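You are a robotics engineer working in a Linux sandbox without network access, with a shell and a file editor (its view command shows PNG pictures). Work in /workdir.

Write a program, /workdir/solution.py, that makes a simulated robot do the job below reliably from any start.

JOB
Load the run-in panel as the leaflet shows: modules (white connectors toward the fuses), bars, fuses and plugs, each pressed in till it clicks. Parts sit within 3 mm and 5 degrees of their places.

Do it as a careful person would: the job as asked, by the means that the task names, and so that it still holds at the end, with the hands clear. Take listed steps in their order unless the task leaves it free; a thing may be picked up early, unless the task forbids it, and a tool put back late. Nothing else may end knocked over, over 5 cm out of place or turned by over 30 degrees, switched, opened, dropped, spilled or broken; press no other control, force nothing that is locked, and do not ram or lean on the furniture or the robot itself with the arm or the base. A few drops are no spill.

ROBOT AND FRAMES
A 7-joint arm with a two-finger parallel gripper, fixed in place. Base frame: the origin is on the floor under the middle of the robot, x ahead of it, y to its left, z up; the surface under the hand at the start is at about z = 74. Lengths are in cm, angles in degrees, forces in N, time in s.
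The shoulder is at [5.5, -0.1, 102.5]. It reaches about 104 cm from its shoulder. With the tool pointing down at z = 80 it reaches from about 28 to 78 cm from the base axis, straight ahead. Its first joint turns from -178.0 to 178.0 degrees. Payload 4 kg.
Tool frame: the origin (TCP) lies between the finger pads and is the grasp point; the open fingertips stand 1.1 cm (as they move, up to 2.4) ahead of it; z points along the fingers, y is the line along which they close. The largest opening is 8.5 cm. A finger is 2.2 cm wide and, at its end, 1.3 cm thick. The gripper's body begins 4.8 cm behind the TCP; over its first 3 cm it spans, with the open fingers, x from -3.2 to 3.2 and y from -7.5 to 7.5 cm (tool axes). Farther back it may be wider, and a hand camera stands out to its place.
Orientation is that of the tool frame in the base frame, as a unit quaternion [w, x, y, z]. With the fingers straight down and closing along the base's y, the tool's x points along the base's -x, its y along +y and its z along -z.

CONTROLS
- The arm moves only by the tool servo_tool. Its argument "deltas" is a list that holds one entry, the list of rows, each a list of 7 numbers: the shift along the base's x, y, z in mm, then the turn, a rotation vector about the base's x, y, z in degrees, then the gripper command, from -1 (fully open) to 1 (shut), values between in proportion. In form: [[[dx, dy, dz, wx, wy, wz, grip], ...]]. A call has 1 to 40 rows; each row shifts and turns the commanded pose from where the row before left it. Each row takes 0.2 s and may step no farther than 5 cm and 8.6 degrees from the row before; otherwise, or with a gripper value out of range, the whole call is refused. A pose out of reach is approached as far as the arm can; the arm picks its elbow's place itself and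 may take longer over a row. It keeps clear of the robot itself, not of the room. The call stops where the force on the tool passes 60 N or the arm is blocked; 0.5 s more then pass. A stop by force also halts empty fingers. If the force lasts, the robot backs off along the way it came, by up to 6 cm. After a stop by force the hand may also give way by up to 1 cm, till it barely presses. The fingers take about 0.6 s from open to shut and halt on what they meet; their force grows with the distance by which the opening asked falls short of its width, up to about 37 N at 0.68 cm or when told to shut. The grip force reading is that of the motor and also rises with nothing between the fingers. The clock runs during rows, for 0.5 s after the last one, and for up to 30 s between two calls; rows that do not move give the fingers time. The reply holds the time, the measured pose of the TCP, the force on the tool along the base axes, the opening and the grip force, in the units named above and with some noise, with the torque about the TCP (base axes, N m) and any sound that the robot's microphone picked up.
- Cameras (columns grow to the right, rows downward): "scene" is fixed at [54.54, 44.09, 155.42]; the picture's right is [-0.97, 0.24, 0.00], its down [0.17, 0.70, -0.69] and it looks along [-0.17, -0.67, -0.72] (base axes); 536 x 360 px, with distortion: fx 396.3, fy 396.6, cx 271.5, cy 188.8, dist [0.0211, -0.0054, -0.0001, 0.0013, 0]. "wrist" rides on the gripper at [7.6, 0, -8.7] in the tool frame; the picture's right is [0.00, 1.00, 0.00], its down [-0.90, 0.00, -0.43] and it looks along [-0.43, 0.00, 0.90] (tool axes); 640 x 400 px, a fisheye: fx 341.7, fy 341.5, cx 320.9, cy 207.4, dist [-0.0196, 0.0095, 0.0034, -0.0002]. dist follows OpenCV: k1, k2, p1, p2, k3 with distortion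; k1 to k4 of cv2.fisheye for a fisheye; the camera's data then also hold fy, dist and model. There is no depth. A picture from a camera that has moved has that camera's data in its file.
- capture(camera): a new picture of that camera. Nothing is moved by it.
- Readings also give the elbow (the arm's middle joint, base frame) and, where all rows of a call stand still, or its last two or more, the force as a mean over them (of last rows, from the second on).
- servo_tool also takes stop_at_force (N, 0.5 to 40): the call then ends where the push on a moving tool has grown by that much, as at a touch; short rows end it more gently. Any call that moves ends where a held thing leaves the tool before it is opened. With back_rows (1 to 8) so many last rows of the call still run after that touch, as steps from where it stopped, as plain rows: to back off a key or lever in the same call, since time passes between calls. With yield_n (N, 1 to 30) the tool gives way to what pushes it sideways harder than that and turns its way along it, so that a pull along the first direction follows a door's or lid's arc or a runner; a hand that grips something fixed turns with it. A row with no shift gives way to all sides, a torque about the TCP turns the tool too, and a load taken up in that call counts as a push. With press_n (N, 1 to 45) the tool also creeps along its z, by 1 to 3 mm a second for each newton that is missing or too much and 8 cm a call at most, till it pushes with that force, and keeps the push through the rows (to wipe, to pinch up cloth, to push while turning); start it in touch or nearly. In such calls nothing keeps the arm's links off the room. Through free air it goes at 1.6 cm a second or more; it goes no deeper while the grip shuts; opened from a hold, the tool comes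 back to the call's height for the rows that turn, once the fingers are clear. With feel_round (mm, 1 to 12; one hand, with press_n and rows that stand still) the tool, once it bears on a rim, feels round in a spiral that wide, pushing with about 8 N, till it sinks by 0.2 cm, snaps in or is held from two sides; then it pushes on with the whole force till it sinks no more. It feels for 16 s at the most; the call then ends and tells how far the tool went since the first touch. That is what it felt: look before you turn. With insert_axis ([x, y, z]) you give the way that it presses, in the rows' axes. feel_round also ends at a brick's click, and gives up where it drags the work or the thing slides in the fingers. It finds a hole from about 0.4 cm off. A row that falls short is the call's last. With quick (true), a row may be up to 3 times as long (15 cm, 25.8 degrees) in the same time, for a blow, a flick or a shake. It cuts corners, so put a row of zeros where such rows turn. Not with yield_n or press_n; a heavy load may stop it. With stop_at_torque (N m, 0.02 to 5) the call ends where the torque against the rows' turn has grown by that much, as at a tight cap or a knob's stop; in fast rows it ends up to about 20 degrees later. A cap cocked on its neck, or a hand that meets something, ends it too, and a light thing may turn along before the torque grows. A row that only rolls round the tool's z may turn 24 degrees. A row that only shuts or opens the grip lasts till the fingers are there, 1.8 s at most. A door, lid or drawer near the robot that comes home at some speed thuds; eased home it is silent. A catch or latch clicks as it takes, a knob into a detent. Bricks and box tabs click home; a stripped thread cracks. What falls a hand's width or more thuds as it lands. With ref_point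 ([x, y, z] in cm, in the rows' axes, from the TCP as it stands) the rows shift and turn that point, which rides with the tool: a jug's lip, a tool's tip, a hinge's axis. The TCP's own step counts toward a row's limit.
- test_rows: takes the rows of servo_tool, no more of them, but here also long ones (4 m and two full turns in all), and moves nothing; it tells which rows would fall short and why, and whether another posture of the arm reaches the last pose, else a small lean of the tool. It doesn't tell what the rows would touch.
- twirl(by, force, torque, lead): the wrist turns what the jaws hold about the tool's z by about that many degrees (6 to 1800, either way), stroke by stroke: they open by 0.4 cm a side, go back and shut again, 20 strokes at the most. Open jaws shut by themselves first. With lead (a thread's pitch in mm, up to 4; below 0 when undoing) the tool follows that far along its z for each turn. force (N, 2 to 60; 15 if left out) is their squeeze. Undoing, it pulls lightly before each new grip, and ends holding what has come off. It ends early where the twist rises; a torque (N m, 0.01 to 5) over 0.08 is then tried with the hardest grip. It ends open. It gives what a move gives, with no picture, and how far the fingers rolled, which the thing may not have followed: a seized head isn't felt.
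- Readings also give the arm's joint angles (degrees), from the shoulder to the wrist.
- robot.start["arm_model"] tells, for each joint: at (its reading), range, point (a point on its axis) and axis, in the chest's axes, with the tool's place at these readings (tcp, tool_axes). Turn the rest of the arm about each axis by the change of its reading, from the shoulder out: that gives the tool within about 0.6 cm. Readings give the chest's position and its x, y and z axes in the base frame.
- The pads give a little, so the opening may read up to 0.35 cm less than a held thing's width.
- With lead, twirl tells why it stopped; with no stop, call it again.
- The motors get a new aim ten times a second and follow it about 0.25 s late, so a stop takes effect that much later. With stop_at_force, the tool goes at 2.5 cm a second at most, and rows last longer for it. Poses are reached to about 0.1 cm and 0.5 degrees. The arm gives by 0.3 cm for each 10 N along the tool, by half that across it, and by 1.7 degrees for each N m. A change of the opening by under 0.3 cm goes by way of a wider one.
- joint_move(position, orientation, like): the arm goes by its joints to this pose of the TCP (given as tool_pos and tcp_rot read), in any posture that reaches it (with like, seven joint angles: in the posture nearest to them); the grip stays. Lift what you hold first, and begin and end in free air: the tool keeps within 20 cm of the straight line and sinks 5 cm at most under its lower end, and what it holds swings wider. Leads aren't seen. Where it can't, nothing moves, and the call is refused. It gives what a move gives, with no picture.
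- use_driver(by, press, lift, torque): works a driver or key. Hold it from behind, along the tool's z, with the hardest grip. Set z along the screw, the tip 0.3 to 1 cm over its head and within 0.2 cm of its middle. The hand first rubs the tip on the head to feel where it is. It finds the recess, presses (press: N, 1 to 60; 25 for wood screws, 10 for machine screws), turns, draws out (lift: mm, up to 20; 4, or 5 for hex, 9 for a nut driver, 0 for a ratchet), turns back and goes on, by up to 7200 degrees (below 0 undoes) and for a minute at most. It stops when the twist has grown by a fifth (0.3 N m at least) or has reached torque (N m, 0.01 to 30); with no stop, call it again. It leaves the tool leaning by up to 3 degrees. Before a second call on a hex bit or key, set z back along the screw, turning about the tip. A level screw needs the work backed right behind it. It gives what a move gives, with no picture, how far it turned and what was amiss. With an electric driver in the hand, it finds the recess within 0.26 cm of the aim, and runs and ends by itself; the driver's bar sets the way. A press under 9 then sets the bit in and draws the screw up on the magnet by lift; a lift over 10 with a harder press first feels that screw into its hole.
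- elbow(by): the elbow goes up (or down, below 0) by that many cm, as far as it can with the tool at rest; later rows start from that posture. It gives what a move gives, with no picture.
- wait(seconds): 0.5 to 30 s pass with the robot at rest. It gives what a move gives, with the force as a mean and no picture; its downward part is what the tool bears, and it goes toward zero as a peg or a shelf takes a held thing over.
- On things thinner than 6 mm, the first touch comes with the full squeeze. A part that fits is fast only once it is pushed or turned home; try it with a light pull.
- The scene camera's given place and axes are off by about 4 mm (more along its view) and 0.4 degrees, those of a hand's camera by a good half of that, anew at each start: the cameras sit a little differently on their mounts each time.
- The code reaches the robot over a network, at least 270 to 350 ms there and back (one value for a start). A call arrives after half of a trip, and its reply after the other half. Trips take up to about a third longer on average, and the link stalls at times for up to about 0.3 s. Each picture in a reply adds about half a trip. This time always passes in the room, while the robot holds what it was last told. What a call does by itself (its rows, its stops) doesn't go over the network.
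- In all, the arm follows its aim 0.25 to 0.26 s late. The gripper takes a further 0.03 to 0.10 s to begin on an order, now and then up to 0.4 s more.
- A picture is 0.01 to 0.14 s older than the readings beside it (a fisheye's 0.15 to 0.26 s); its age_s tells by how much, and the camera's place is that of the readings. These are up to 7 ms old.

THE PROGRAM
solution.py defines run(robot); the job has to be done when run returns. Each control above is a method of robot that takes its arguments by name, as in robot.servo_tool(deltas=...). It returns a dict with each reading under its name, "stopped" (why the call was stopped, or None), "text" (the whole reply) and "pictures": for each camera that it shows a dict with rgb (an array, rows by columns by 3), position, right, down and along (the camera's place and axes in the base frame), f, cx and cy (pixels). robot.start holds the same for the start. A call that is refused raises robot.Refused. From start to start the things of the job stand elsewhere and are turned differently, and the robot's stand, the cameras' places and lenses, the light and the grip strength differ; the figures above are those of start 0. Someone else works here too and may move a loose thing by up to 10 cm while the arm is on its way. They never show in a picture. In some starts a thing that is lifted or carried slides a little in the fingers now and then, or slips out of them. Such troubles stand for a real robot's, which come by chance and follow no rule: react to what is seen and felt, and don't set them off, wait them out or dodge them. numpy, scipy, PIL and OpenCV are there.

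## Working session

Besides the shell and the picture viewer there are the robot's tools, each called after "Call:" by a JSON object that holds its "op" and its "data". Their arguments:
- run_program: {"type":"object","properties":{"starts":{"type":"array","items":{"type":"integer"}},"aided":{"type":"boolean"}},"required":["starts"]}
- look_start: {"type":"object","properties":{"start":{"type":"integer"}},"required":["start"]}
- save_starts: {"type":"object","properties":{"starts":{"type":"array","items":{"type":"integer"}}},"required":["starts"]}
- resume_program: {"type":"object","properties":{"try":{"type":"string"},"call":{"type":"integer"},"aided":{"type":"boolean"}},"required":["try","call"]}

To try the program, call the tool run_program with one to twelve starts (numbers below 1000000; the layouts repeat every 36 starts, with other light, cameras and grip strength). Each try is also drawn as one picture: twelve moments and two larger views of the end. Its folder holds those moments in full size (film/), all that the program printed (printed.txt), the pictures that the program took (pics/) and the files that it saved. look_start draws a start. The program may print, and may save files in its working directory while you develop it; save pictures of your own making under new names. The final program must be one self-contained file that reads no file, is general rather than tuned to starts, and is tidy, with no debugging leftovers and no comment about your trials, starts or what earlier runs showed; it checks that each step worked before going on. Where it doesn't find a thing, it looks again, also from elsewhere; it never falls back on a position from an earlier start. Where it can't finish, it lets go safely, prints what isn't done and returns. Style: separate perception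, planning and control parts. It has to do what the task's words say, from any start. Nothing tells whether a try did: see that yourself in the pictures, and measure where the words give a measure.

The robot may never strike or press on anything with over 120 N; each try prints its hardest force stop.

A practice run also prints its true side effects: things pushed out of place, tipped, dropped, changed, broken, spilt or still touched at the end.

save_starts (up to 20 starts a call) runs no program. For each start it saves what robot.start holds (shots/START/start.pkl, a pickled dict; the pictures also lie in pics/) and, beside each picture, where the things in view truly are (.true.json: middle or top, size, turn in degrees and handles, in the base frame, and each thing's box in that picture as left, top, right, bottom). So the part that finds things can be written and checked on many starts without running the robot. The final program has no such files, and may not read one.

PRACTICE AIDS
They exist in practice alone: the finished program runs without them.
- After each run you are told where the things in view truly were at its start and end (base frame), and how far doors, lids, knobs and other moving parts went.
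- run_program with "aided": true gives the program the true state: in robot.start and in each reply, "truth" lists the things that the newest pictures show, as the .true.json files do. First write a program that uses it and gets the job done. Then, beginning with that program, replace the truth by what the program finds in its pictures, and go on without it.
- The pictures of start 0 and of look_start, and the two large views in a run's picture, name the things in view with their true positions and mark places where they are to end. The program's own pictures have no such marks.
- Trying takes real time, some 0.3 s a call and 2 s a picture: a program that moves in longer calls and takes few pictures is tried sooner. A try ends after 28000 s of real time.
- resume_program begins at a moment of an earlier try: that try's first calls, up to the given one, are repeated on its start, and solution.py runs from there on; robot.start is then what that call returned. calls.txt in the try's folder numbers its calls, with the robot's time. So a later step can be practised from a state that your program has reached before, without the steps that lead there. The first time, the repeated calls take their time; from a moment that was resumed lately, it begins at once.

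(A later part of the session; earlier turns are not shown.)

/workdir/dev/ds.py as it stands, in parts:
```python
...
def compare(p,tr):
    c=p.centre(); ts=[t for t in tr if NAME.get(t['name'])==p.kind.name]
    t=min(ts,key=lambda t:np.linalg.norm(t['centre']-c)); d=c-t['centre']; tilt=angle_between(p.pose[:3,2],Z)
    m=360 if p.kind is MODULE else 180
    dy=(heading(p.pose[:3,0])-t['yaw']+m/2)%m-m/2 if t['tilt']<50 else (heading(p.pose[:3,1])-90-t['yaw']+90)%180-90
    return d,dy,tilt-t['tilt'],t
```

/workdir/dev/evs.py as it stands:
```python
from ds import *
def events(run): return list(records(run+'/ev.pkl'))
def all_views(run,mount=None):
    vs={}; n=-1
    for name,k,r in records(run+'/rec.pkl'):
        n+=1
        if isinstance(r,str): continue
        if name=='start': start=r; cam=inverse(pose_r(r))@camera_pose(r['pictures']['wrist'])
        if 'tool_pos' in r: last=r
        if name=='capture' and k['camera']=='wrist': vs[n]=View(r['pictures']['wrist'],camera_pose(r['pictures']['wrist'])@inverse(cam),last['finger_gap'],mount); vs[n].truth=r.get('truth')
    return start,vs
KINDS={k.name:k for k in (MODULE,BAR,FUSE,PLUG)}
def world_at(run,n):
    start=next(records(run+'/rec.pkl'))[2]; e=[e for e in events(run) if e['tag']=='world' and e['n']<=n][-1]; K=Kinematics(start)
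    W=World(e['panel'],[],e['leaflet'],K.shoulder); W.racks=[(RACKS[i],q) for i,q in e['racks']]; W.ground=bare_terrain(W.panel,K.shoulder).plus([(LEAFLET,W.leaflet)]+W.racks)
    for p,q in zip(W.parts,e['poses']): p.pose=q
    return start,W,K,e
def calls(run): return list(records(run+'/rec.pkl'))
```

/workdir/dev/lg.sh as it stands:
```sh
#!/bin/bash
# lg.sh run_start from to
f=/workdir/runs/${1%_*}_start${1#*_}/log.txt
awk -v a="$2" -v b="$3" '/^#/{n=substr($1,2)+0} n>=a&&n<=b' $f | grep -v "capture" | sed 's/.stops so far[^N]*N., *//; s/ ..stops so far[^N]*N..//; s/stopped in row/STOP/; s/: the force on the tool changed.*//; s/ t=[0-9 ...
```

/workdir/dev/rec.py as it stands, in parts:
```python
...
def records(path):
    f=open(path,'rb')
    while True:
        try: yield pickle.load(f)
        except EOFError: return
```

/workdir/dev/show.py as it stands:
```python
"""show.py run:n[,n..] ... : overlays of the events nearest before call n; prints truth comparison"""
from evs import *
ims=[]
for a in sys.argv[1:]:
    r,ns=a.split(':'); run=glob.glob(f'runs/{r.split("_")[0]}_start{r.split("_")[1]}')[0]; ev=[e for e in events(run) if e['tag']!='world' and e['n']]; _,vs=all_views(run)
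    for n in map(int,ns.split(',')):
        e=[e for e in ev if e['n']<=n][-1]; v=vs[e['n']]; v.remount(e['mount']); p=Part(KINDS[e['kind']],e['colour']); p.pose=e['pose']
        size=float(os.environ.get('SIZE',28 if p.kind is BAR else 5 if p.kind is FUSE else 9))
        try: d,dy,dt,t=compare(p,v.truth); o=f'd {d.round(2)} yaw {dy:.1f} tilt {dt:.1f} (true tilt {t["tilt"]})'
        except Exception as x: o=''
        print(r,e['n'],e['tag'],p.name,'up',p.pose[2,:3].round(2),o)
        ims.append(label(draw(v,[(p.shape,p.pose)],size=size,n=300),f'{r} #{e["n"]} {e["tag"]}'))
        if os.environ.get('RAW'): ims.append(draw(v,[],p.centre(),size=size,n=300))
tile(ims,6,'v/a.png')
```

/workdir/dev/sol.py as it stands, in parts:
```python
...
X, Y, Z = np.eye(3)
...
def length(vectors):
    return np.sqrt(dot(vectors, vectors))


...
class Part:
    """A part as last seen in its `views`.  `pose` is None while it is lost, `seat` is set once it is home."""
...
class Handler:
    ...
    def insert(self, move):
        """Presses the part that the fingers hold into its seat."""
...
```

```bash
cd /workdir && cat > dev/t36.py <<'EOF'
"""true slides in hand"""
from evs import *
cnt=0
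for run in sorted(glob.glob('runs/'+sys.argv[1]+'_start*')):
    ev=[e for e in events(run) if e['tag']=='inhand']; _,vs=all_views(run)
    for e in ev:
        v=vs[e['n']]; p=Part(KINDS[e['kind']],e['colour']); p.pose=e['prior']
        try: d,dy,dt,t=compare(p,v.truth)
        except Exception: continue
        if length(d)>3 or abs(dt)>90: continue
        cnt+=1; p.pose=e['pose']; d2,dy2,dt2,_=compare(p,v.truth); ax=v.tool[:3,:3]
        if length(d)>.3 or abs(dt)>7 or abs(dy)>5: print(run[5:8],run[14:],e['n'],p.name,'slide(tool)',(-d@ax).round(2),'g',(-Z@ax).round(1),f'yaw {-dy:.0f} tilt {-dt:.0f} | after fit',(-d2@ax).round(2),f'yaw {-dy2:.0f} tilt {-dt2:.0f}')
print(cnt)
EOF
OMP_NUM_THREADS=1 python3 dev/t36.py '01[23]'; dev/lg.sh 013_33 78 84; dev/lg.sh 013_7 517 560 | grep -v "joint\|servo"
```

```text
012 1 269 red module slide(tool) [-0.17  0.06  0.26] g [0. 0. 1.] yaw -0 tilt 3 | after fit [-0.18  0.06  0.23] yaw -0 tilt 2
012 25 341 pink fuse slide(tool) [-0.14  0.02 -0.1 ] g [0. 0. 1.] yaw 88 tilt 0 | after fit [ 0.01  0.   -0.1 ] yaw 88 tilt 0
012 25 423 orange fuse slide(tool) [-0.07  0.01 -0.03] g [ 0. -0.  1.] yaw 88 tilt -0 | after fit [ 0.06 -0.05 -0.03] yaw 88 tilt 1
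012 25 482 orange fuse slide(tool) [ 0.06 -0.04 -0.16] g [ 0. -0.  1.] yaw -81 tilt 0 | after fit [ 0.1  -0.01 -0.16] yaw -81 tilt -0
012 25 539 purple fuse slide(tool) [-0.08  0.02 -0.07] g [ 0. -0.  1.] yaw 89 tilt -0 | after fit [ 0.01  0.   -0.07] yaw 89 tilt -1
012 26 38 green module slide(tool) [0.07 0.04 0.36] g [-0. -0.  1.] yaw -0 tilt 1 | after fit [-0.16  0.01  0.34] yaw -0 tilt -1
012 26 43 green module slide(tool) [-0.18 -0.05  0.34] g [ 0. -0.  1.] yaw -0 tilt 3 | after fit [ 0.4   0.01 -0.45] yaw -0 tilt -2
012 26 380 orange fuse slide(tool) [0.19 0.04 0.02] g [-0.  0.  1.] yaw -10 tilt 0 | after fit [0.07 0.06 0.01] yaw -10 tilt 1
012 26 424 purple fuse slide(tool) [ 0.04  0.01 -0.2 ] g [-0.1 -0.   1. ] yaw -86 tilt 0 | after fit [ 0.13  0.01 -0.2 ] yaw -86 tilt 1
012 27 103 green module slide(tool) [ 0.2   0.06 -0.29] g [-0. -0.  1.] yaw -0 tilt 1 | after fit [ 0.33 -0.01 -0.31] yaw -0 tilt -0
012 4 336 pink fuse slide(tool) [ 0.05 -0.07  0.11] g [-0.4 -0.   0.9] yaw -75 tilt -1 | after fit [-0.06 -0.08  0.11] yaw -75 tilt -2
012 4 430 purple fuse slide(tool) [ 0.14  0.   -0.13] g [0.1 0.  1. ] yaw -88 tilt 0 | after fit [ 0.23 -0.04 -0.13] yaw -88 tilt -1
012 6 358 pink fuse slide(tool) [ 0.06  0.07 -0.16] g [0. 0. 1.] yaw -89 tilt -0 | after fit [ 0.17 -0.02 -0.16] yaw -89 tilt -1
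012 6 420 orange fuse slide(tool) [ 0.08 -0.04 -0.14] g [ 0. -0.  1.] yaw -87 tilt 0 | after fit [ 0.18 -0.02 -0.14] yaw -87 tilt -0
012 6 462 purple fuse slide(tool) [ 0.08 -0.03 -0.1 ] g [-0. -0.  1.] yaw -84 tilt -0 | after fit [ 0.12  0.01 -0.1 ] yaw -84 tilt -2
012 7 92 green module slide(tool) [-0.    0.06 -0.03] g [ 0.4 -0.   0.9] yaw -37 tilt -1 | after fit [ 0.03  0.   -0.02] yaw -37 tilt -0
012 7 696 orange fuse slide(tool) [-0.01  0.08  0.09] g [-0.4 -0.   0.9] yaw 23 tilt -3 | after fit [-0.03  0.06  0.08] yaw 23 tilt -4
012 7 746 purple fuse slide(tool) [-0.04 -0.   -0.15] g [ 0. -0.  1.] yaw -77 tilt -0 | after fit [-0.01 -0.01 -0.16] yaw -77 tilt -2
013 28 367 purple fuse slide(tool) [ 0.08  0.05 -0.05] g [ 0. -0.  1.] yaw 82 tilt -0 | after fit [ 0.05  0.01 -0.05] yaw 82 tilt 1
013 30 368 pink fuse slide(tool) [-0.02 -0.11 -0.02] g [-0.  0.  1.] yaw 75 tilt 0 | after fit [ 0.07 -0.13 -0.02] yaw 75 tilt 1
013 30 419 orange fuse slide(tool) [ 0.04 -0.03  0.02] g [-0.  0.  1.] yaw 7 tilt 0 | after fit [ 0.64 -0.04 -0.95] yaw 8 tilt -0
013 30 487 purple fuse slide(tool) [-0.06  0.03 -0.12] g [0. 0. 1.] yaw -70 tilt 1 | after fit [ 0.02  0.02 -0.12] yaw -70 tilt 2
013 30 557 yellow plug slide(tool) [ 0.   -0.03  0.56] g [0. 0. 1.] yaw -0 tilt 2 | after fit [ 0.26 -0.01 -0.55] yaw 0 tilt -33
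013 31 370 orange fuse slide(tool) [ 0.12  0.09 -0.03] g [ 0. -0.  1.] yaw -84 tilt 0 | after fit [ 0.06  0.05 -0.03] yaw -84 tilt -4
013 32 376 orange fuse slide(tool) [ 0.01  0.13 -0.08] g [-0.  0.  1.] yaw 87 tilt -0 | after fit [ 0.03  0.08 -0.08] yaw 87 tilt -3
013 33 394 pink fuse slide(tool) [-0.01  0.01 -0.07] g [0. 0. 1.] yaw 88 tilt 0 | after fit [ 0.04 -0.01 -0.07] yaw 88 tilt -3
013 33 432 pink fuse slide(tool) [-0.05  0.04 -0.04] g [0. 0. 1.] yaw -87 tilt -0 | after fit [ 0.06  0.06 -0.04] yaw -87 tilt -1
013 33 480 orange fuse slide(tool) [ 0.02  0.03 -0.06] g [-0. -0.  1.] yaw -85 tilt -0 | after fit [ 0.09  0.01 -0.06] yaw -85 tilt -2
013 33 525 purple fuse slide(tool) [0.08 0.   0.  ] g [-0.  0.  1.] yaw -90 tilt -0 | after fit [ 0.06 -0.02  0.  ] yaw -90 tilt -2
013 34 346 orange fuse slide(tool) [-0.07 -0.02 -0.02] g [0. 0. 1.] yaw -89 tilt -0 | after fit [ 0.06  0.01 -0.02] yaw -89 tilt 4
013 35 352 pink fuse slide(tool) [-0.09  0.04 -0.07] g [ 0.4 -0.   0.9] yaw 89 tilt -0 | after fit [ 0.03  0.03 -0.07] yaw 89 tilt -2
013 7 428 orange fuse slide(tool) [-0.01  0.03  0.05] g [-0.5  0.   0.9] yaw 12 tilt -2 | after fit [-0.01  0.    0.05] yaw 12 tilt -2
013 7 480 purple fuse slide(tool) [ 0.01 -0.03 -0.07] g [ 0. -0.  1.] yaw 90 tilt -0 | after fit [ 0.12 -0.06 -0.07] yaw 90 tilt -1
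332
#78 servo [0.0, 0.0, 0.0] {'press_n': 15, 'feel_round': 4, 'insert_axis': [0, 0, -1]} p=[54.91, -30.64, 78.94] F=[-0.8, 0.8, 6.1] gap=3.19  [
#79 servo [0.0, 0.0, 11.5]  p=[54.77, -30.69, 79.65] F=[-1.4, -0.9, -0.2] gap=3.19  
#80 servo [0.0, -1.5, 2.0] {'f': 6} p=[54.8, -30.76, 79.89] F=[-0.4, 0.0, -0.4] gap=3.19  
  INHAND green module share 0.42 d [-0.03 -0.    0.  ] rot [-0.  1.  0.]
  PRINT green module: it isn't held as it should be; trying again
#82 servo [0.0, 0.0, 30.0]  p=[54.76, -30.76, 82.94] F=[-0.8, -0.2, 0.2] gap=3.19  
#83 joint  p=[54.78, -30.76, 85.4] F=[-0.1, 1.2, 0.1] gap=3.19 [-32, 46, 0, 73, 0, 61, 77] 
#84 joint  p=[55.09, -17.02, 83.55] F=[-0.3, -0.8, -0.1] gap=3.19 [-19, 43, 0, 83, 0, 57, 42] 
  CONFIRM white plug True [ 0.   -0.09 -0.03] [-0.5 -0.  -0. ] share 0.47 up [ 1.  0. -0.] 1.0s
  PLAN none white plug 0.5s
  PLAN none white plug 0.5s
  CONFIRM white plug True [-0.    0.06  0.01] [0.2 0.  0. ] share 0.48 up [1. 0. 0.] 0.7s
  PLAN white plug at [34.5  3.9 -0.6] -> ASIDE [ 37.4 -13.1  -0. ] cost 9.3 w 3.1 spare 0.28 lean [7, 8] 3.7s
  PLAN white plug at [34.5  3.9 -0.6] -> ASIDE [ 44.8 -17.4  -0. ] cost 9.4 w 3.1 spare 0.28 lean [7, 8] 3.9s
  CONFIRM white plug True [-0.   -0.04  0.02] [-0.2 -0.   0. ] share 0.46 up [1. 0. 0.] 0.7s
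  PLAN none white plug 0.4s
  PLAN none white plug 0.5s
  CONFIRM white plug True [-0.    0.01  0.  ] [0.2 0.  0. ] share 0.47 up [1. 0. 0.] 0.9s
  PLAN none white plug 0.5s
  SEARCH 2s [('white plug', [34.5, 4.5, -0.6])]
  PLAN white plug at [34.5  4.5 -0.6] -> seat [18.1 -3.6  0.7] cost 5.7 w 3.1 spare 0.28 lean [38, 52] 4.5s
  CONFIRM white plug True [-0.    0.08  0.03] [0.2 0.  0. ] share 0.56 up [ 1. -0.  0.] 1.0s
  PLAN white plug at [34.4  4.5 -0.6] -> seat [18.1 -3.6  0.7] cost 6.1 w 3.1 spare 0.28 lean [30, 60] 3.7s
  INHAND white plug share 0.45 d [-0.07  0.02  0.  ] rot [0.  2.5 0. ]
  INSERTED white plug [ 0.11  0.11 -0.06] [ 0.4  0.7 -0.1] False 15
```

```bash
cd /workdir && dev/lg.sh 013_33 72 78 | grep -v joint; dev/lg.sh 013_7 526 534 | grep -v joint; python3 - <<'EOF'
import sys; sys.path.insert(0,'dev')
from rec import records
for run,ns in (('runs/013_start30',(463,464)),('runs/013_start33',(78,))):
    for i,(n,k,r) in enumerate(records(run+'/rec.pkl')):
        if i in ns: print([l for l in r['text'].split('\n') if not l.startswith(('joint','elbow','chest','tcp_rot','finger'))])
EOF
grep -h "press_n': 4" runs/013_start*/log.txt | cut -c1-220
```

```text
#73 servo [-0.0, 0.0, -33.0] {'f': 6} p=[54.82, -30.77, 80.34] F=[0.2, -0.6, -0.7] gap=3.24  
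  INHAND green module share 0.41 d [0. 0. 0.] rot [-0.  -0.3  0. ]
#75 servo [-0.1, -0.1, -8.0] {'f': 6} p=[54.89, -30.76, 79.5] F=[0.2, -0.1, -1.0] gap=3.24  
#76 servo [0.0, 0.0, -12.5] {'f': 6} p=[54.91, -30.81, 78.89] F=[-0.1, -0.4, 0.7] gap=3.24  ['STOP 11
#77 servo [0.0, 0.0, -10.0] {'f': 18} p=[54.93, -30.81, 78.84] F=[-5.2, 1.2, 13.9] gap=3.24  
#78 servo [0.0, 0.0, 0.0] {'press_n': 15, 'feel_round': 4, 'insert_axis': [0, 0, -1]} p=[54.91, -30.64, 78.94] F=[-0.8, 0.8, 6.1] gap=3.19  [
#527 servo [0.0, 0.0, 0.0]  p=[24.53, -57.83, 83.08] F=[0.1, -0.3, 0.1] gap=0.0  [
#528 servo [-0.0, 0.0, -42.0] {'f': 6} p=[24.46, -57.79, 78.91] F=[0.2, 1.1, -1.5] gap=0.0  
#529 servo [-0.0, 0.0, -14.0] {'f': 2} p=[24.51, -57.82, 77.98] F=[-0.3, 0.6, -0.1] gap=0.0  ['STOP 14
#530 servo [-22.5, -39.0, 0.0] {'press_n': 4, 'insert_axis': [0, 0, -1]} p=[22.33, -61.9, 76.38] F=[0.3, 1.1, 2.6] gap=0.0  
#531 servo [0.0, 0.0, 50.0]  p=[22.37, -61.83, 81.29] F=[0.1, 0.7, 0.2] gap=0.0  
#532 servo [0.0, 0.0, 0.0]  p=[22.37, -61.81, 81.29] F=[0.1, 0.0, -0.2] gap=8.51  [
['t: 1053.8', 'tool_pos: [45.45, -39.41, 77.78]', 'contact_force: [-0.9, 0.7, 0.6]', 'torque: [0.0, 0.01, -0.01]', "stopped in row 14: the force on the tool changed by as much as was asked; the commanded pose now lies on the row's line, as far along as the tool got"]
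['t: 1056.0', 'tool_pos: [45.99, -39.8, 77.79]', 'contact_force: [0.3, 0.7, -0.1]', 'torque: [-0.02, 0.02, -0.01]', 'stops so far: 1, the hardest at 60 N', 'stopped in row 7: the force on the tool passed its limit at 60 N (the readings are from after the stop); the commanded pose is now the measured one']
['t: 200.2', 'tool_pos: [54.91, -30.64, 78.94]', 'contact_force: [-0.8, 0.8, 6.1]', 'mean force: [-1.51, -0.31, 8.05]', 'torque: [0.18, 0.04, 0.0]', 'the tool went since the first touch: [-0.03, 0.15, 0.09]']
#464 servo [31.8, -31.8, 0.0] {'press_n': 4, 'insert_axis': [0, 0, -1]} t=1056.0 p=[45.99, -39.8, 77.79] F=[0.3, 0.7, -0.1] gap=0.01  ['stops so far: 1, the hardest at 60 N', 'stopped in row 7: the force on the tool pass
#481 servo [39.0, 22.5, 0.0] {'press_n': 4, 'insert_axis': [0, 0, -1]} t=1092.0 p=[53.52, -16.42, 78.04] F=[-2.1, 0.0, 5.0] gap=0.0  
#530 servo [-22.5, -39.0, 0.0] {'press_n': 4, 'insert_axis': [0, 0, -1]} t=1244.6 p=[22.33, -61.9, 76.38] F=[0.3, 1.1, 2.6] gap=0.0  
```

```bash
cd /workdir && grep -n -A12 "#481 servo" runs/013_start35/log.txt | grep "SEARCH\|PLAN" | cut -c1-140 | head -3; grep -n -B8 "#481 servo" runs/013_start35/log.txt | grep "PLAN\|CONF" | cut -c1-140; dev/lg.sh 013_7 533 545 | grep -v servo | cut -c1-100; RAW=1 SIZE=14 OMP_NUM_THREADS=1 python3 dev/show.py 013_7:526,540,545 013_35:478,488,495 >/dev/null
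```

```text
601-  SEARCH 1s [('yellow plug', [24.2, 12.8, -0.6])]
602-  PLAN yellow plug at [24.2 12.8 -0.6] -> seat [18.1  3.6  0.7] cost 3.6 w 3.1 spare 0.65 lean [30, 60] 29.3s
584-  CONFIRM yellow plug True [ 0.07 -0.09  0.  ] [-0.1 -0.2  1. ] share 0.52 up [ 0.01  1.   -0.05] 0.9s
585-  PLAN none yellow plug 4.1s
#533 joint  p=[22.37, -61.81, 83.78] F=[0.2, -0.1, -0.7] gap=8.51 [-74, 56, 2, 56, -2, 69, -72] 
#534 joint  p=[29.87, -54.46, 91.47] F=[0.5, 0.5, -0.2] gap=8.51 [-32, 50, 22, 78, 38, 63, -102] 
#535 joint  p=[29.91, -54.44, 86.47] F=[-0.2, -0.4, -0.4] gap=8.51 [-33, 54, 19, 79, 41, 60, -108] 
#537 joint  p=[19.87, -59.06, 88.97] F=[0.6, 0.7, 0.0] gap=8.51 [-75, 45, 3, 69, -1, 62, -94] 
  SEARCH 2s [('white plug', [34.5, 4.5, -0.6])]
  PLAN white plug at [34.5  4.5 -0.6] -> seat [18.1 -3.6  0.7] cost 5.7 w 3.1 spare 0.28 lean [38, 5
#539 joint  p=[22.9, -57.16, 82.13] F=[0.0, -0.3, 0.1] gap=8.51 [-90, 45, 0, 99, -67, 35, -62] 
  CONFIRM white plug True [-0.    0.08  0.03] [0.2 0.  0. ] share 0.56 up [ 1. -0.  0.] 1.0s
  PLAN white plug at [34.4  4.5 -0.6] -> seat [18.1 -3.6  0.7] cost 6.1 w 3.1 spare 0.28 lean [30, 6
```

View /workdir/v/a.png

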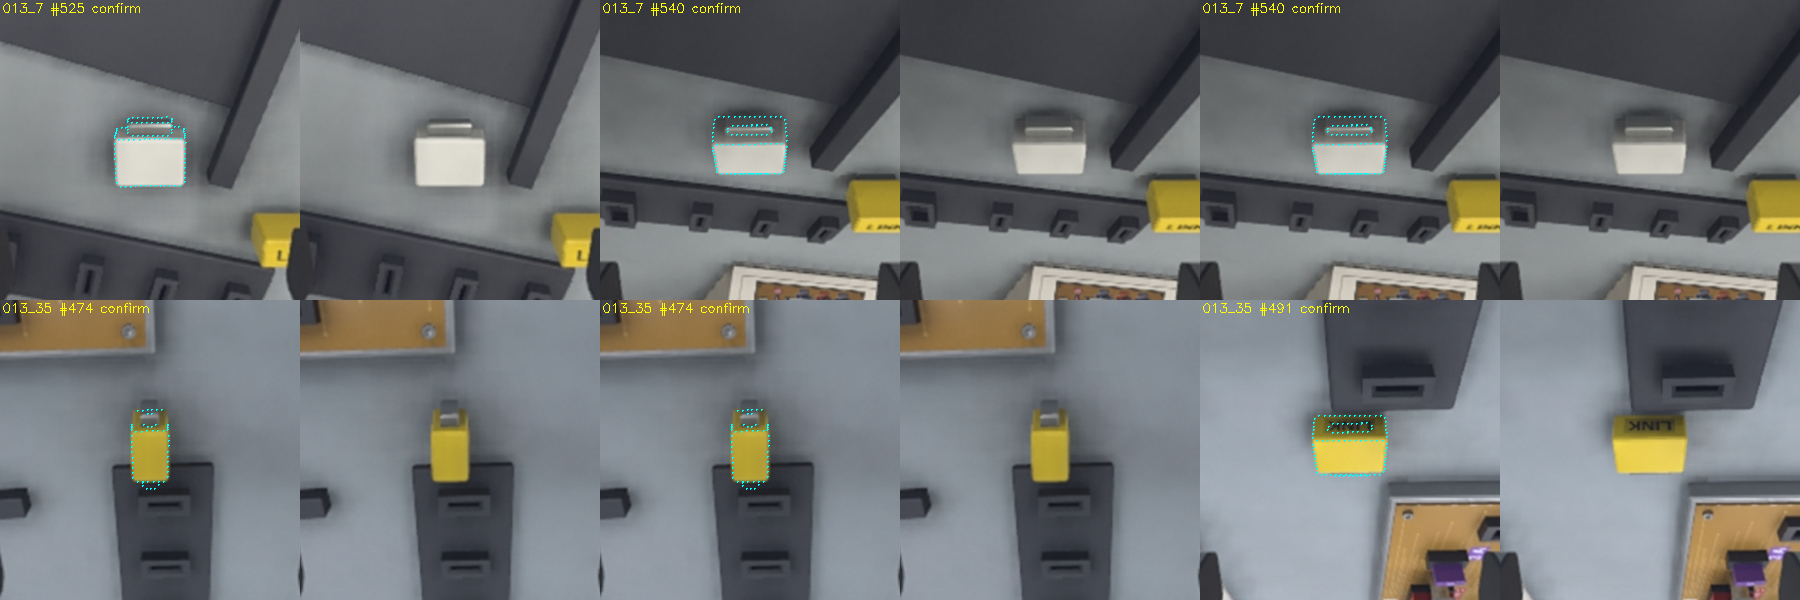

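```bash
cd /workdir; ls; wc -l src/*; cat build.sh
```

```text
build.sh
dev
pics
runs
shots
snap
solution.py
src
start0
v
   102 src/10_geometry.py
   226 src/20_models.py
   187 src/30_view.py
   130 src/40_fit.py
   138 src/50_fixtures.py
   205 src/60_parts.py
   117 src/65_world.py
   232 src/70_reach.py
   264 src/75_grasps.py
    98 src/80_arm.py
    87 src/85_scout.py
   320 src/90_job.py
  2106 total
#!/bin/bash
cd /workdir; cat src/[0-9]*.py > dev/sol.py; python3 -m py_compile dev/sol.py || exit 1
if [ "$1" = final ]; then cp dev/sol.py solution.py; elif [ -n "$1" ]; then cat dev/sol.py "$1" > solution.py; fi
```

```bash
cd /workdir; cat src/90_job*
```

```text
# =============================================================================
# Control: handling one part
# =============================================================================

class Handler:
    """Takes a part, brings it to its goal and lets go of it, checking each step."""

    def __init__(self, scout, world, planner):
        self.scout, self.arm, self.world, self.planner = scout, scout.arm, world, planner
        self.held = None

    def reaches(self, tool):
        """Brings the hand, and what it holds, to a place above this pose; tells whether it got there."""
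        self.scout.terrain = self.world.terrain()
        load = carry(inverse(self.held.grasp), self.held.part.shape.outline) if self.held else NO_LOAD
        joints, strain = self.scout.kinematics.solve(above(tool)[None], tool[None])
        return np.isfinite(strain[0]) and self.scout.travel(above(tool), joints[0], load)

    def hover(self, tool):
        arrived = self.reaches(tool)
        if self.held:
            self.check_hold(self.held)
        if not arrived:
            self.planner.failed.append(tool)
            raise Trouble("the hand couldn't get there")

    def take(self, move):
        """Goes down from above the part, grips it and lifts it."""
        arm, part = self.arm, move.part
        tool = part.pose @ move.grasp
        # A thin part needs all of its height, so the pads feel for the ground where they come close to it.
        pads = Shape(finger_boxes(move.width)[:2], 9).surface(0.3)
        deeper = 0.2 if part.kind is FUSE and self.world.terrain([part]).room(tool[None], pads, 0)[0] < 0.15 else 0
        arm.open_to(move.width + 2 * move.spare)
        if arm.settle(above(tool, 1.5 + min(part.shape.radius, 1.5))):
            arm.glide(above(tool, 0.5), step=0.5, stop_at_force=5)
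        if not arm.stopped:
            arm.glide(above(tool, -deeper), step=0.08, stop_at_force=2.5)
        if arm.stopped and gap_between(tool, arm.pose)[0] > 0.3:
            self.planner.failed.append(tool)
            raise Trouble("the fingers met something on their way down")
        arm.ease_off()
        arm.open_to(move.width - 0.2)
        arm.open_to(0)
        if not self.holds(move):
            self.planner.failed.append(tool)
            raise Trouble("the fingers didn't close on it as they should")
        # The pads have drawn it to their middle and squared it up.
        slip = (arm.pose[:3, 3] - tool[:3, 3]) @ tool[:3, :3] * [1, 0, 1]
        move.grasp = move.grasp @ pose_of(None, slip)
        part.forget()
        self.held = move
        arm.glide(above(arm.pose), step=1.0)
        self.check_hold(move)

    def holds(self, move):
        return -0.5 < self.arm.gap - move.width < 0.2

    def check_hold(self, move):
        if not self.holds(move):
            raise Trouble("it slipped out of the fingers")

    def line_up(self, move):
        """Lowers the part to just above its goal, and finds out on the way how the fingers hold it by now."""
        part, arm = move.part, self.arm
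        clearance = part.kind.entry if move.seat else 0
        free = arm.settle(shifted(move.goal @ move.grasp, Z * (clearance + 1.2)))
        self.check_hold(move)
        view = self.scout.photo()
        pose, share = in_hand(part, view.tool @ inverse(move.grasp), view)
        if share < 0.18 or not free:
            raise Trouble("it isn't held as it should be")
        move.grasp = inverse(pose) @ view.tool
        if move.seat and not self.planner.has_room(move, move.goal):
            raise Trouble("it has slid too far in the fingers")
        arm.settle(shifted(move.goal @ move.grasp, Z * (clearance + 0.4)))

    def insert(self, move):
        """Presses the part that the fingers hold into its seat."""
        arm = self.arm

        def height():
            return (arm.pose @ inverse(move.grasp))[2, 3] - move.goal[2, 3]

        arm.clicked = False
        for attempt in range(3):
            if attempt:
                arm.shift(Z * (move.part.kind.entry + 1.0 - height()))
                self.line_up(move)
            arm.shift(-Z * (height() + 0.35), step=0.1, stop_at_force=6)
            if not arm.clicked and height() < 0.3:
                arm.shift(-Z * 1.0, step=0.1, stop_at_force=18)
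            if not arm.clicked and height() > 0.1:
                arm.feel_round(15, 4)
            self.check_hold(move)
            if arm.clicked or height() < 0.15:
                return
        raise Trouble("it doesn't go in")

    def set_down(self, move):
        self.arm.glide(shifted(move.goal @ move.grasp, -Z * (DROP + 0.3)), step=0.1, stop_at_force=2.5)

    def let_go(self, move):
        """Opens the fingers a little and draws them clear."""
        arm = self.arm
        arm.ease_off()
        move.part.pose, self.held = arm.pose @ inverse(move.grasp), None
        arm.open_to(move.width + 2 * (SNUG if move.seat else ROOMY))
        arm.shift(Z * 1.5, step=0.4)
        arm.shift(Z * (HOVER - 1.5))
        arm.open_to(FULL_GAP)

    def put_down(self, move):
        """Gets rid of a part that can't go on as it is held: on a free spot, or else on what is below it."""
        arm = self.arm
        arm.shift(Z * 3)
        move.seat = None
        for goal in itertools.islice(self.planner.put_away(move), 4):
            if self.reaches(goal @ move.grasp) or arm.is_empty():
                break
        if not arm.is_empty():
            arm.shift(Z * (self.world.bench[2, 3] - arm.pose[2, 3]), step=0.25, stop_at_force=3)
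        self.let_go(move)

    def back_off(self, move):
        """Frees the fingers from whatever they have met, and draws them clear."""
        self.held = None
        self.arm.open_to(max(self.arm.gap + 0.6, move.width + 2 * move.spare))
        self.arm.glide(above(self.arm.pose, 4), step=1.0)
        self.arm.open_to(FULL_GAP)

    def free_hand(self, move):
        """Ends a move that has gone wrong, with the hand empty and clear."""
        if self.held and not self.arm.is_empty():
            self.put_down(move)
        else:
            self.back_off(move)

    def press(self, part):
        """Presses on a part in its seat with the shut fingertips, where they have room."""
        arm = self.arm
        tools, costs = self.planner.pressing(part, carry(part.pose, part.kind.press), 0.5)
        tool = tools[costs.argmin()]
        if np.isfinite(costs.min()) and self.reaches(tool):
            arm.open_to(0)
            if arm.settle(above(tool, part.kind.entry + 0.5)):
                arm.glide(above(tool, -1.0), step=0.12, stop_at_force=20)
            arm.glide(above(tool))
            arm.open_to(FULL_GAP)

    def drag(self, drag):
        """Goes down from above a part with the fingers shut, and slides it along the bench."""
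        arm = self.arm
        arm.open_to(0)
        if arm.settle(above(drag.tool, 0.8)):
            arm.glide(above(drag.tool, -0.6), step=0.08, stop_at_force=2)
            arm.wipe(drag.shift, 4)
        arm.shift(Z * HOVER, step=1.0)
        arm.open_to(FULL_GAP)
        self.planner.failed.append(drag.tool)


# =============================================================================
# Control: the job
# =============================================================================

class Job:
    """Surveys the bench and works through the leaflet's steps."""

    ATTEMPTS = 16

    def __init__(self, robot):
        self.scout = Scout(robot)
        self.arm, self.world, self.planner, self.handler = self.scout.arm, None, None, None

    def survey(self):
        scout = self.scout
        panel = scout.find_panel()
        scout.terrain = wary_terrain(bare_terrain(panel, scout.kinematics.shoulder))
        panel, close = scout.measure_panel(panel)
        views = close + scout.survey(panel, SURVEY_SPOTS)
        panel, scout.mount = calibrate(panel, views)
        bench = shifted(panel, -Z * BOARD_HEIGHT)
        self.world = World(panel, read_labels(panel, close), find_leaflet(bench, views + scout.first[1:]),
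                           scout.kinematics.shoulder)
        self.world.take_stock(views)
        self.planner = Planner(self.world, scout.kinematics)
        self.handler = Handler(scout, self.world, self.planner)

    def go_warily(self):
        """Keeps the hand high enough for parts whose places aren't known."""
        self.scout.terrain = self.world.terrain().walled([(-FAR, FAR, -FAR, FAR, 4.5)])

    def find(self, part, near=None):
        """Looks for a lost part: round where it last was, then all over the bench."""
        scout, world = self.scout, self.world
        part.forget()
        self.go_warily()
        if near is not None:
            near = np.r_[near[:2], world.bench[2, 3] + 1]
            world.search(scout.look_twice(near, 25), near, 16)
        views = []
        for spots in (SURVEY_SPOTS, OTHER_SPOTS):
            if part.pose is None:
                views += scout.survey(world.panel, spots)
                world.take_stock(views)

    def inspect(self, part, tool):
        """Brings the hand over a part and tells whether it lies as thought; if not, looks for it."""
        self.handler.hover(tool)
        if self.world.confirm(part, self.scout.photo()):
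            return True
        self.find(part, part.centre())
        return False

    def approach(self, parts, seats):
        """The move to make next, with the hand over its part; or None to try anew."""
        move = self.planner.next_move(parts, seats, self.arm.pose)
        if move is None:
            self.loosen(parts, seats)
        elif self.inspect(move.part, move.part.pose @ move.grasp):
            move = self.planner.next_move([move.part], seats, self.arm.pose)
            distance, angle = gap_between(above(move.part.pose @ move.grasp), self.arm.pose) if move else (FAR, 0)
            if distance < 3 and angle < 20:
                return move
        return None

    def loosen(self, parts, seats):
        """Slides one of the parts, none of which can be gripped as it lies, into the open."""
        part = next((part for part in parts if self.planner.drag(part)), None)
        if part is None:
            raise Trouble("there is no way to take it")
        if self.inspect(part, self.planner.drag(part).tool) and not self.planner.next_move([part], seats):
            drag = self.planner.drag(part)
            if drag:
                self.handler.hover(drag.tool)
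                self.handler.drag(drag)
                self.find(part, part.centre() + drag.shift / 2)

    def carry_out(self, move):
        handler = self.handler
        handler.take(move)
        handler.hover(move.goal @ move.grasp)
        handler.line_up(move)
        if move.seat:
            handler.insert(move)
        else:
            handler.set_down(move)
        handler.let_go(move)
        if move.seat:
            move.part.pose = move.goal
            self.secure(move.part)
            move.part.seat = move.seat

    def sees_seated(self, part):
        """Whether the part is seen in its seat, from where the hand is or else from two sides."""
        if self.world.sits(part, [self.scout.photo()]):
            return True
        self.go_warily()
        return self.world.sits(part, self.scout.look_twice(part.centre(), 20))

    def secure(self, part):
        """Makes sure by eye and ear that a part is home, and that none near it was heard to come loose."""
        arm, others = self.arm, [other for other in self.world.parts if other.seat]
        if not self.sees_seated(part):
            raise Trouble("it doesn't sit in its place")
        if arm.latches <= len(others) or not arm.clicked:
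            self.handler.press(part)
        if not arm.clicked:
            raise Trouble("it didn't click")
        for other in sorted(others, key=lambda other: length(other.centre() - part.centre()))[:4]:
            if arm.latches <= len(others):
                self.handler.press(other)
        arm.latches = len(others) + 1

    def load(self, kind, colour):
        """Gets one more part of this kind and colour into its seat."""
        why, failures = "it wasn't found", 0
        for _ in range(self.ATTEMPTS):
            loose = self.world.loose(kind, colour)
            if all(part.pose is None for part in loose):
                self.find(loose[0])
            parts, move = self.world.in_turn(loose), None
            if not parts:
                break
            try:
                move = self.approach(parts, self.world.empty_seats(kind, colour))
                if move:
                    self.carry_out(move)
                    if move.part.seat:
                        return
            except Trouble as trouble:
                why, failures = str(trouble), failures + 1
                print(f"{loose[0].name}: {why}; trying again")
                if move:
                    self.handler.free_hand(move)
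                part, place = (move.part, carry(self.arm.pose, Z * 2)) if move else (parts[0], parts[0].centre())
                # What fails again and again may do so because something else has been moved.
                self.find(part, place if failures % 3 else None)
        raise Trouble(f"{loose[0].name}: {why}")

    def withdraw(self):
        """Lets go of what the hand may still hold, and raises it clear."""
        if self.handler and self.handler.held:
            self.handler.free_hand(self.handler.held)
        self.arm.shift(Z * 8)


def run(robot):
    job = Job(robot)
    try:
        job.survey()
        for kind, colours in STEPS:
            for colour in colours:
                job.load(kind, colour)
    except Exception as trouble:
        print(f"Stopped: {trouble}")
    job.withdraw()
    missing = [part.name for part in job.world.parts if not part.seat] if job.world else ["everything"]
    print("Not done: " + ", ".join(missing) if missing else "The panel is loaded.")
```

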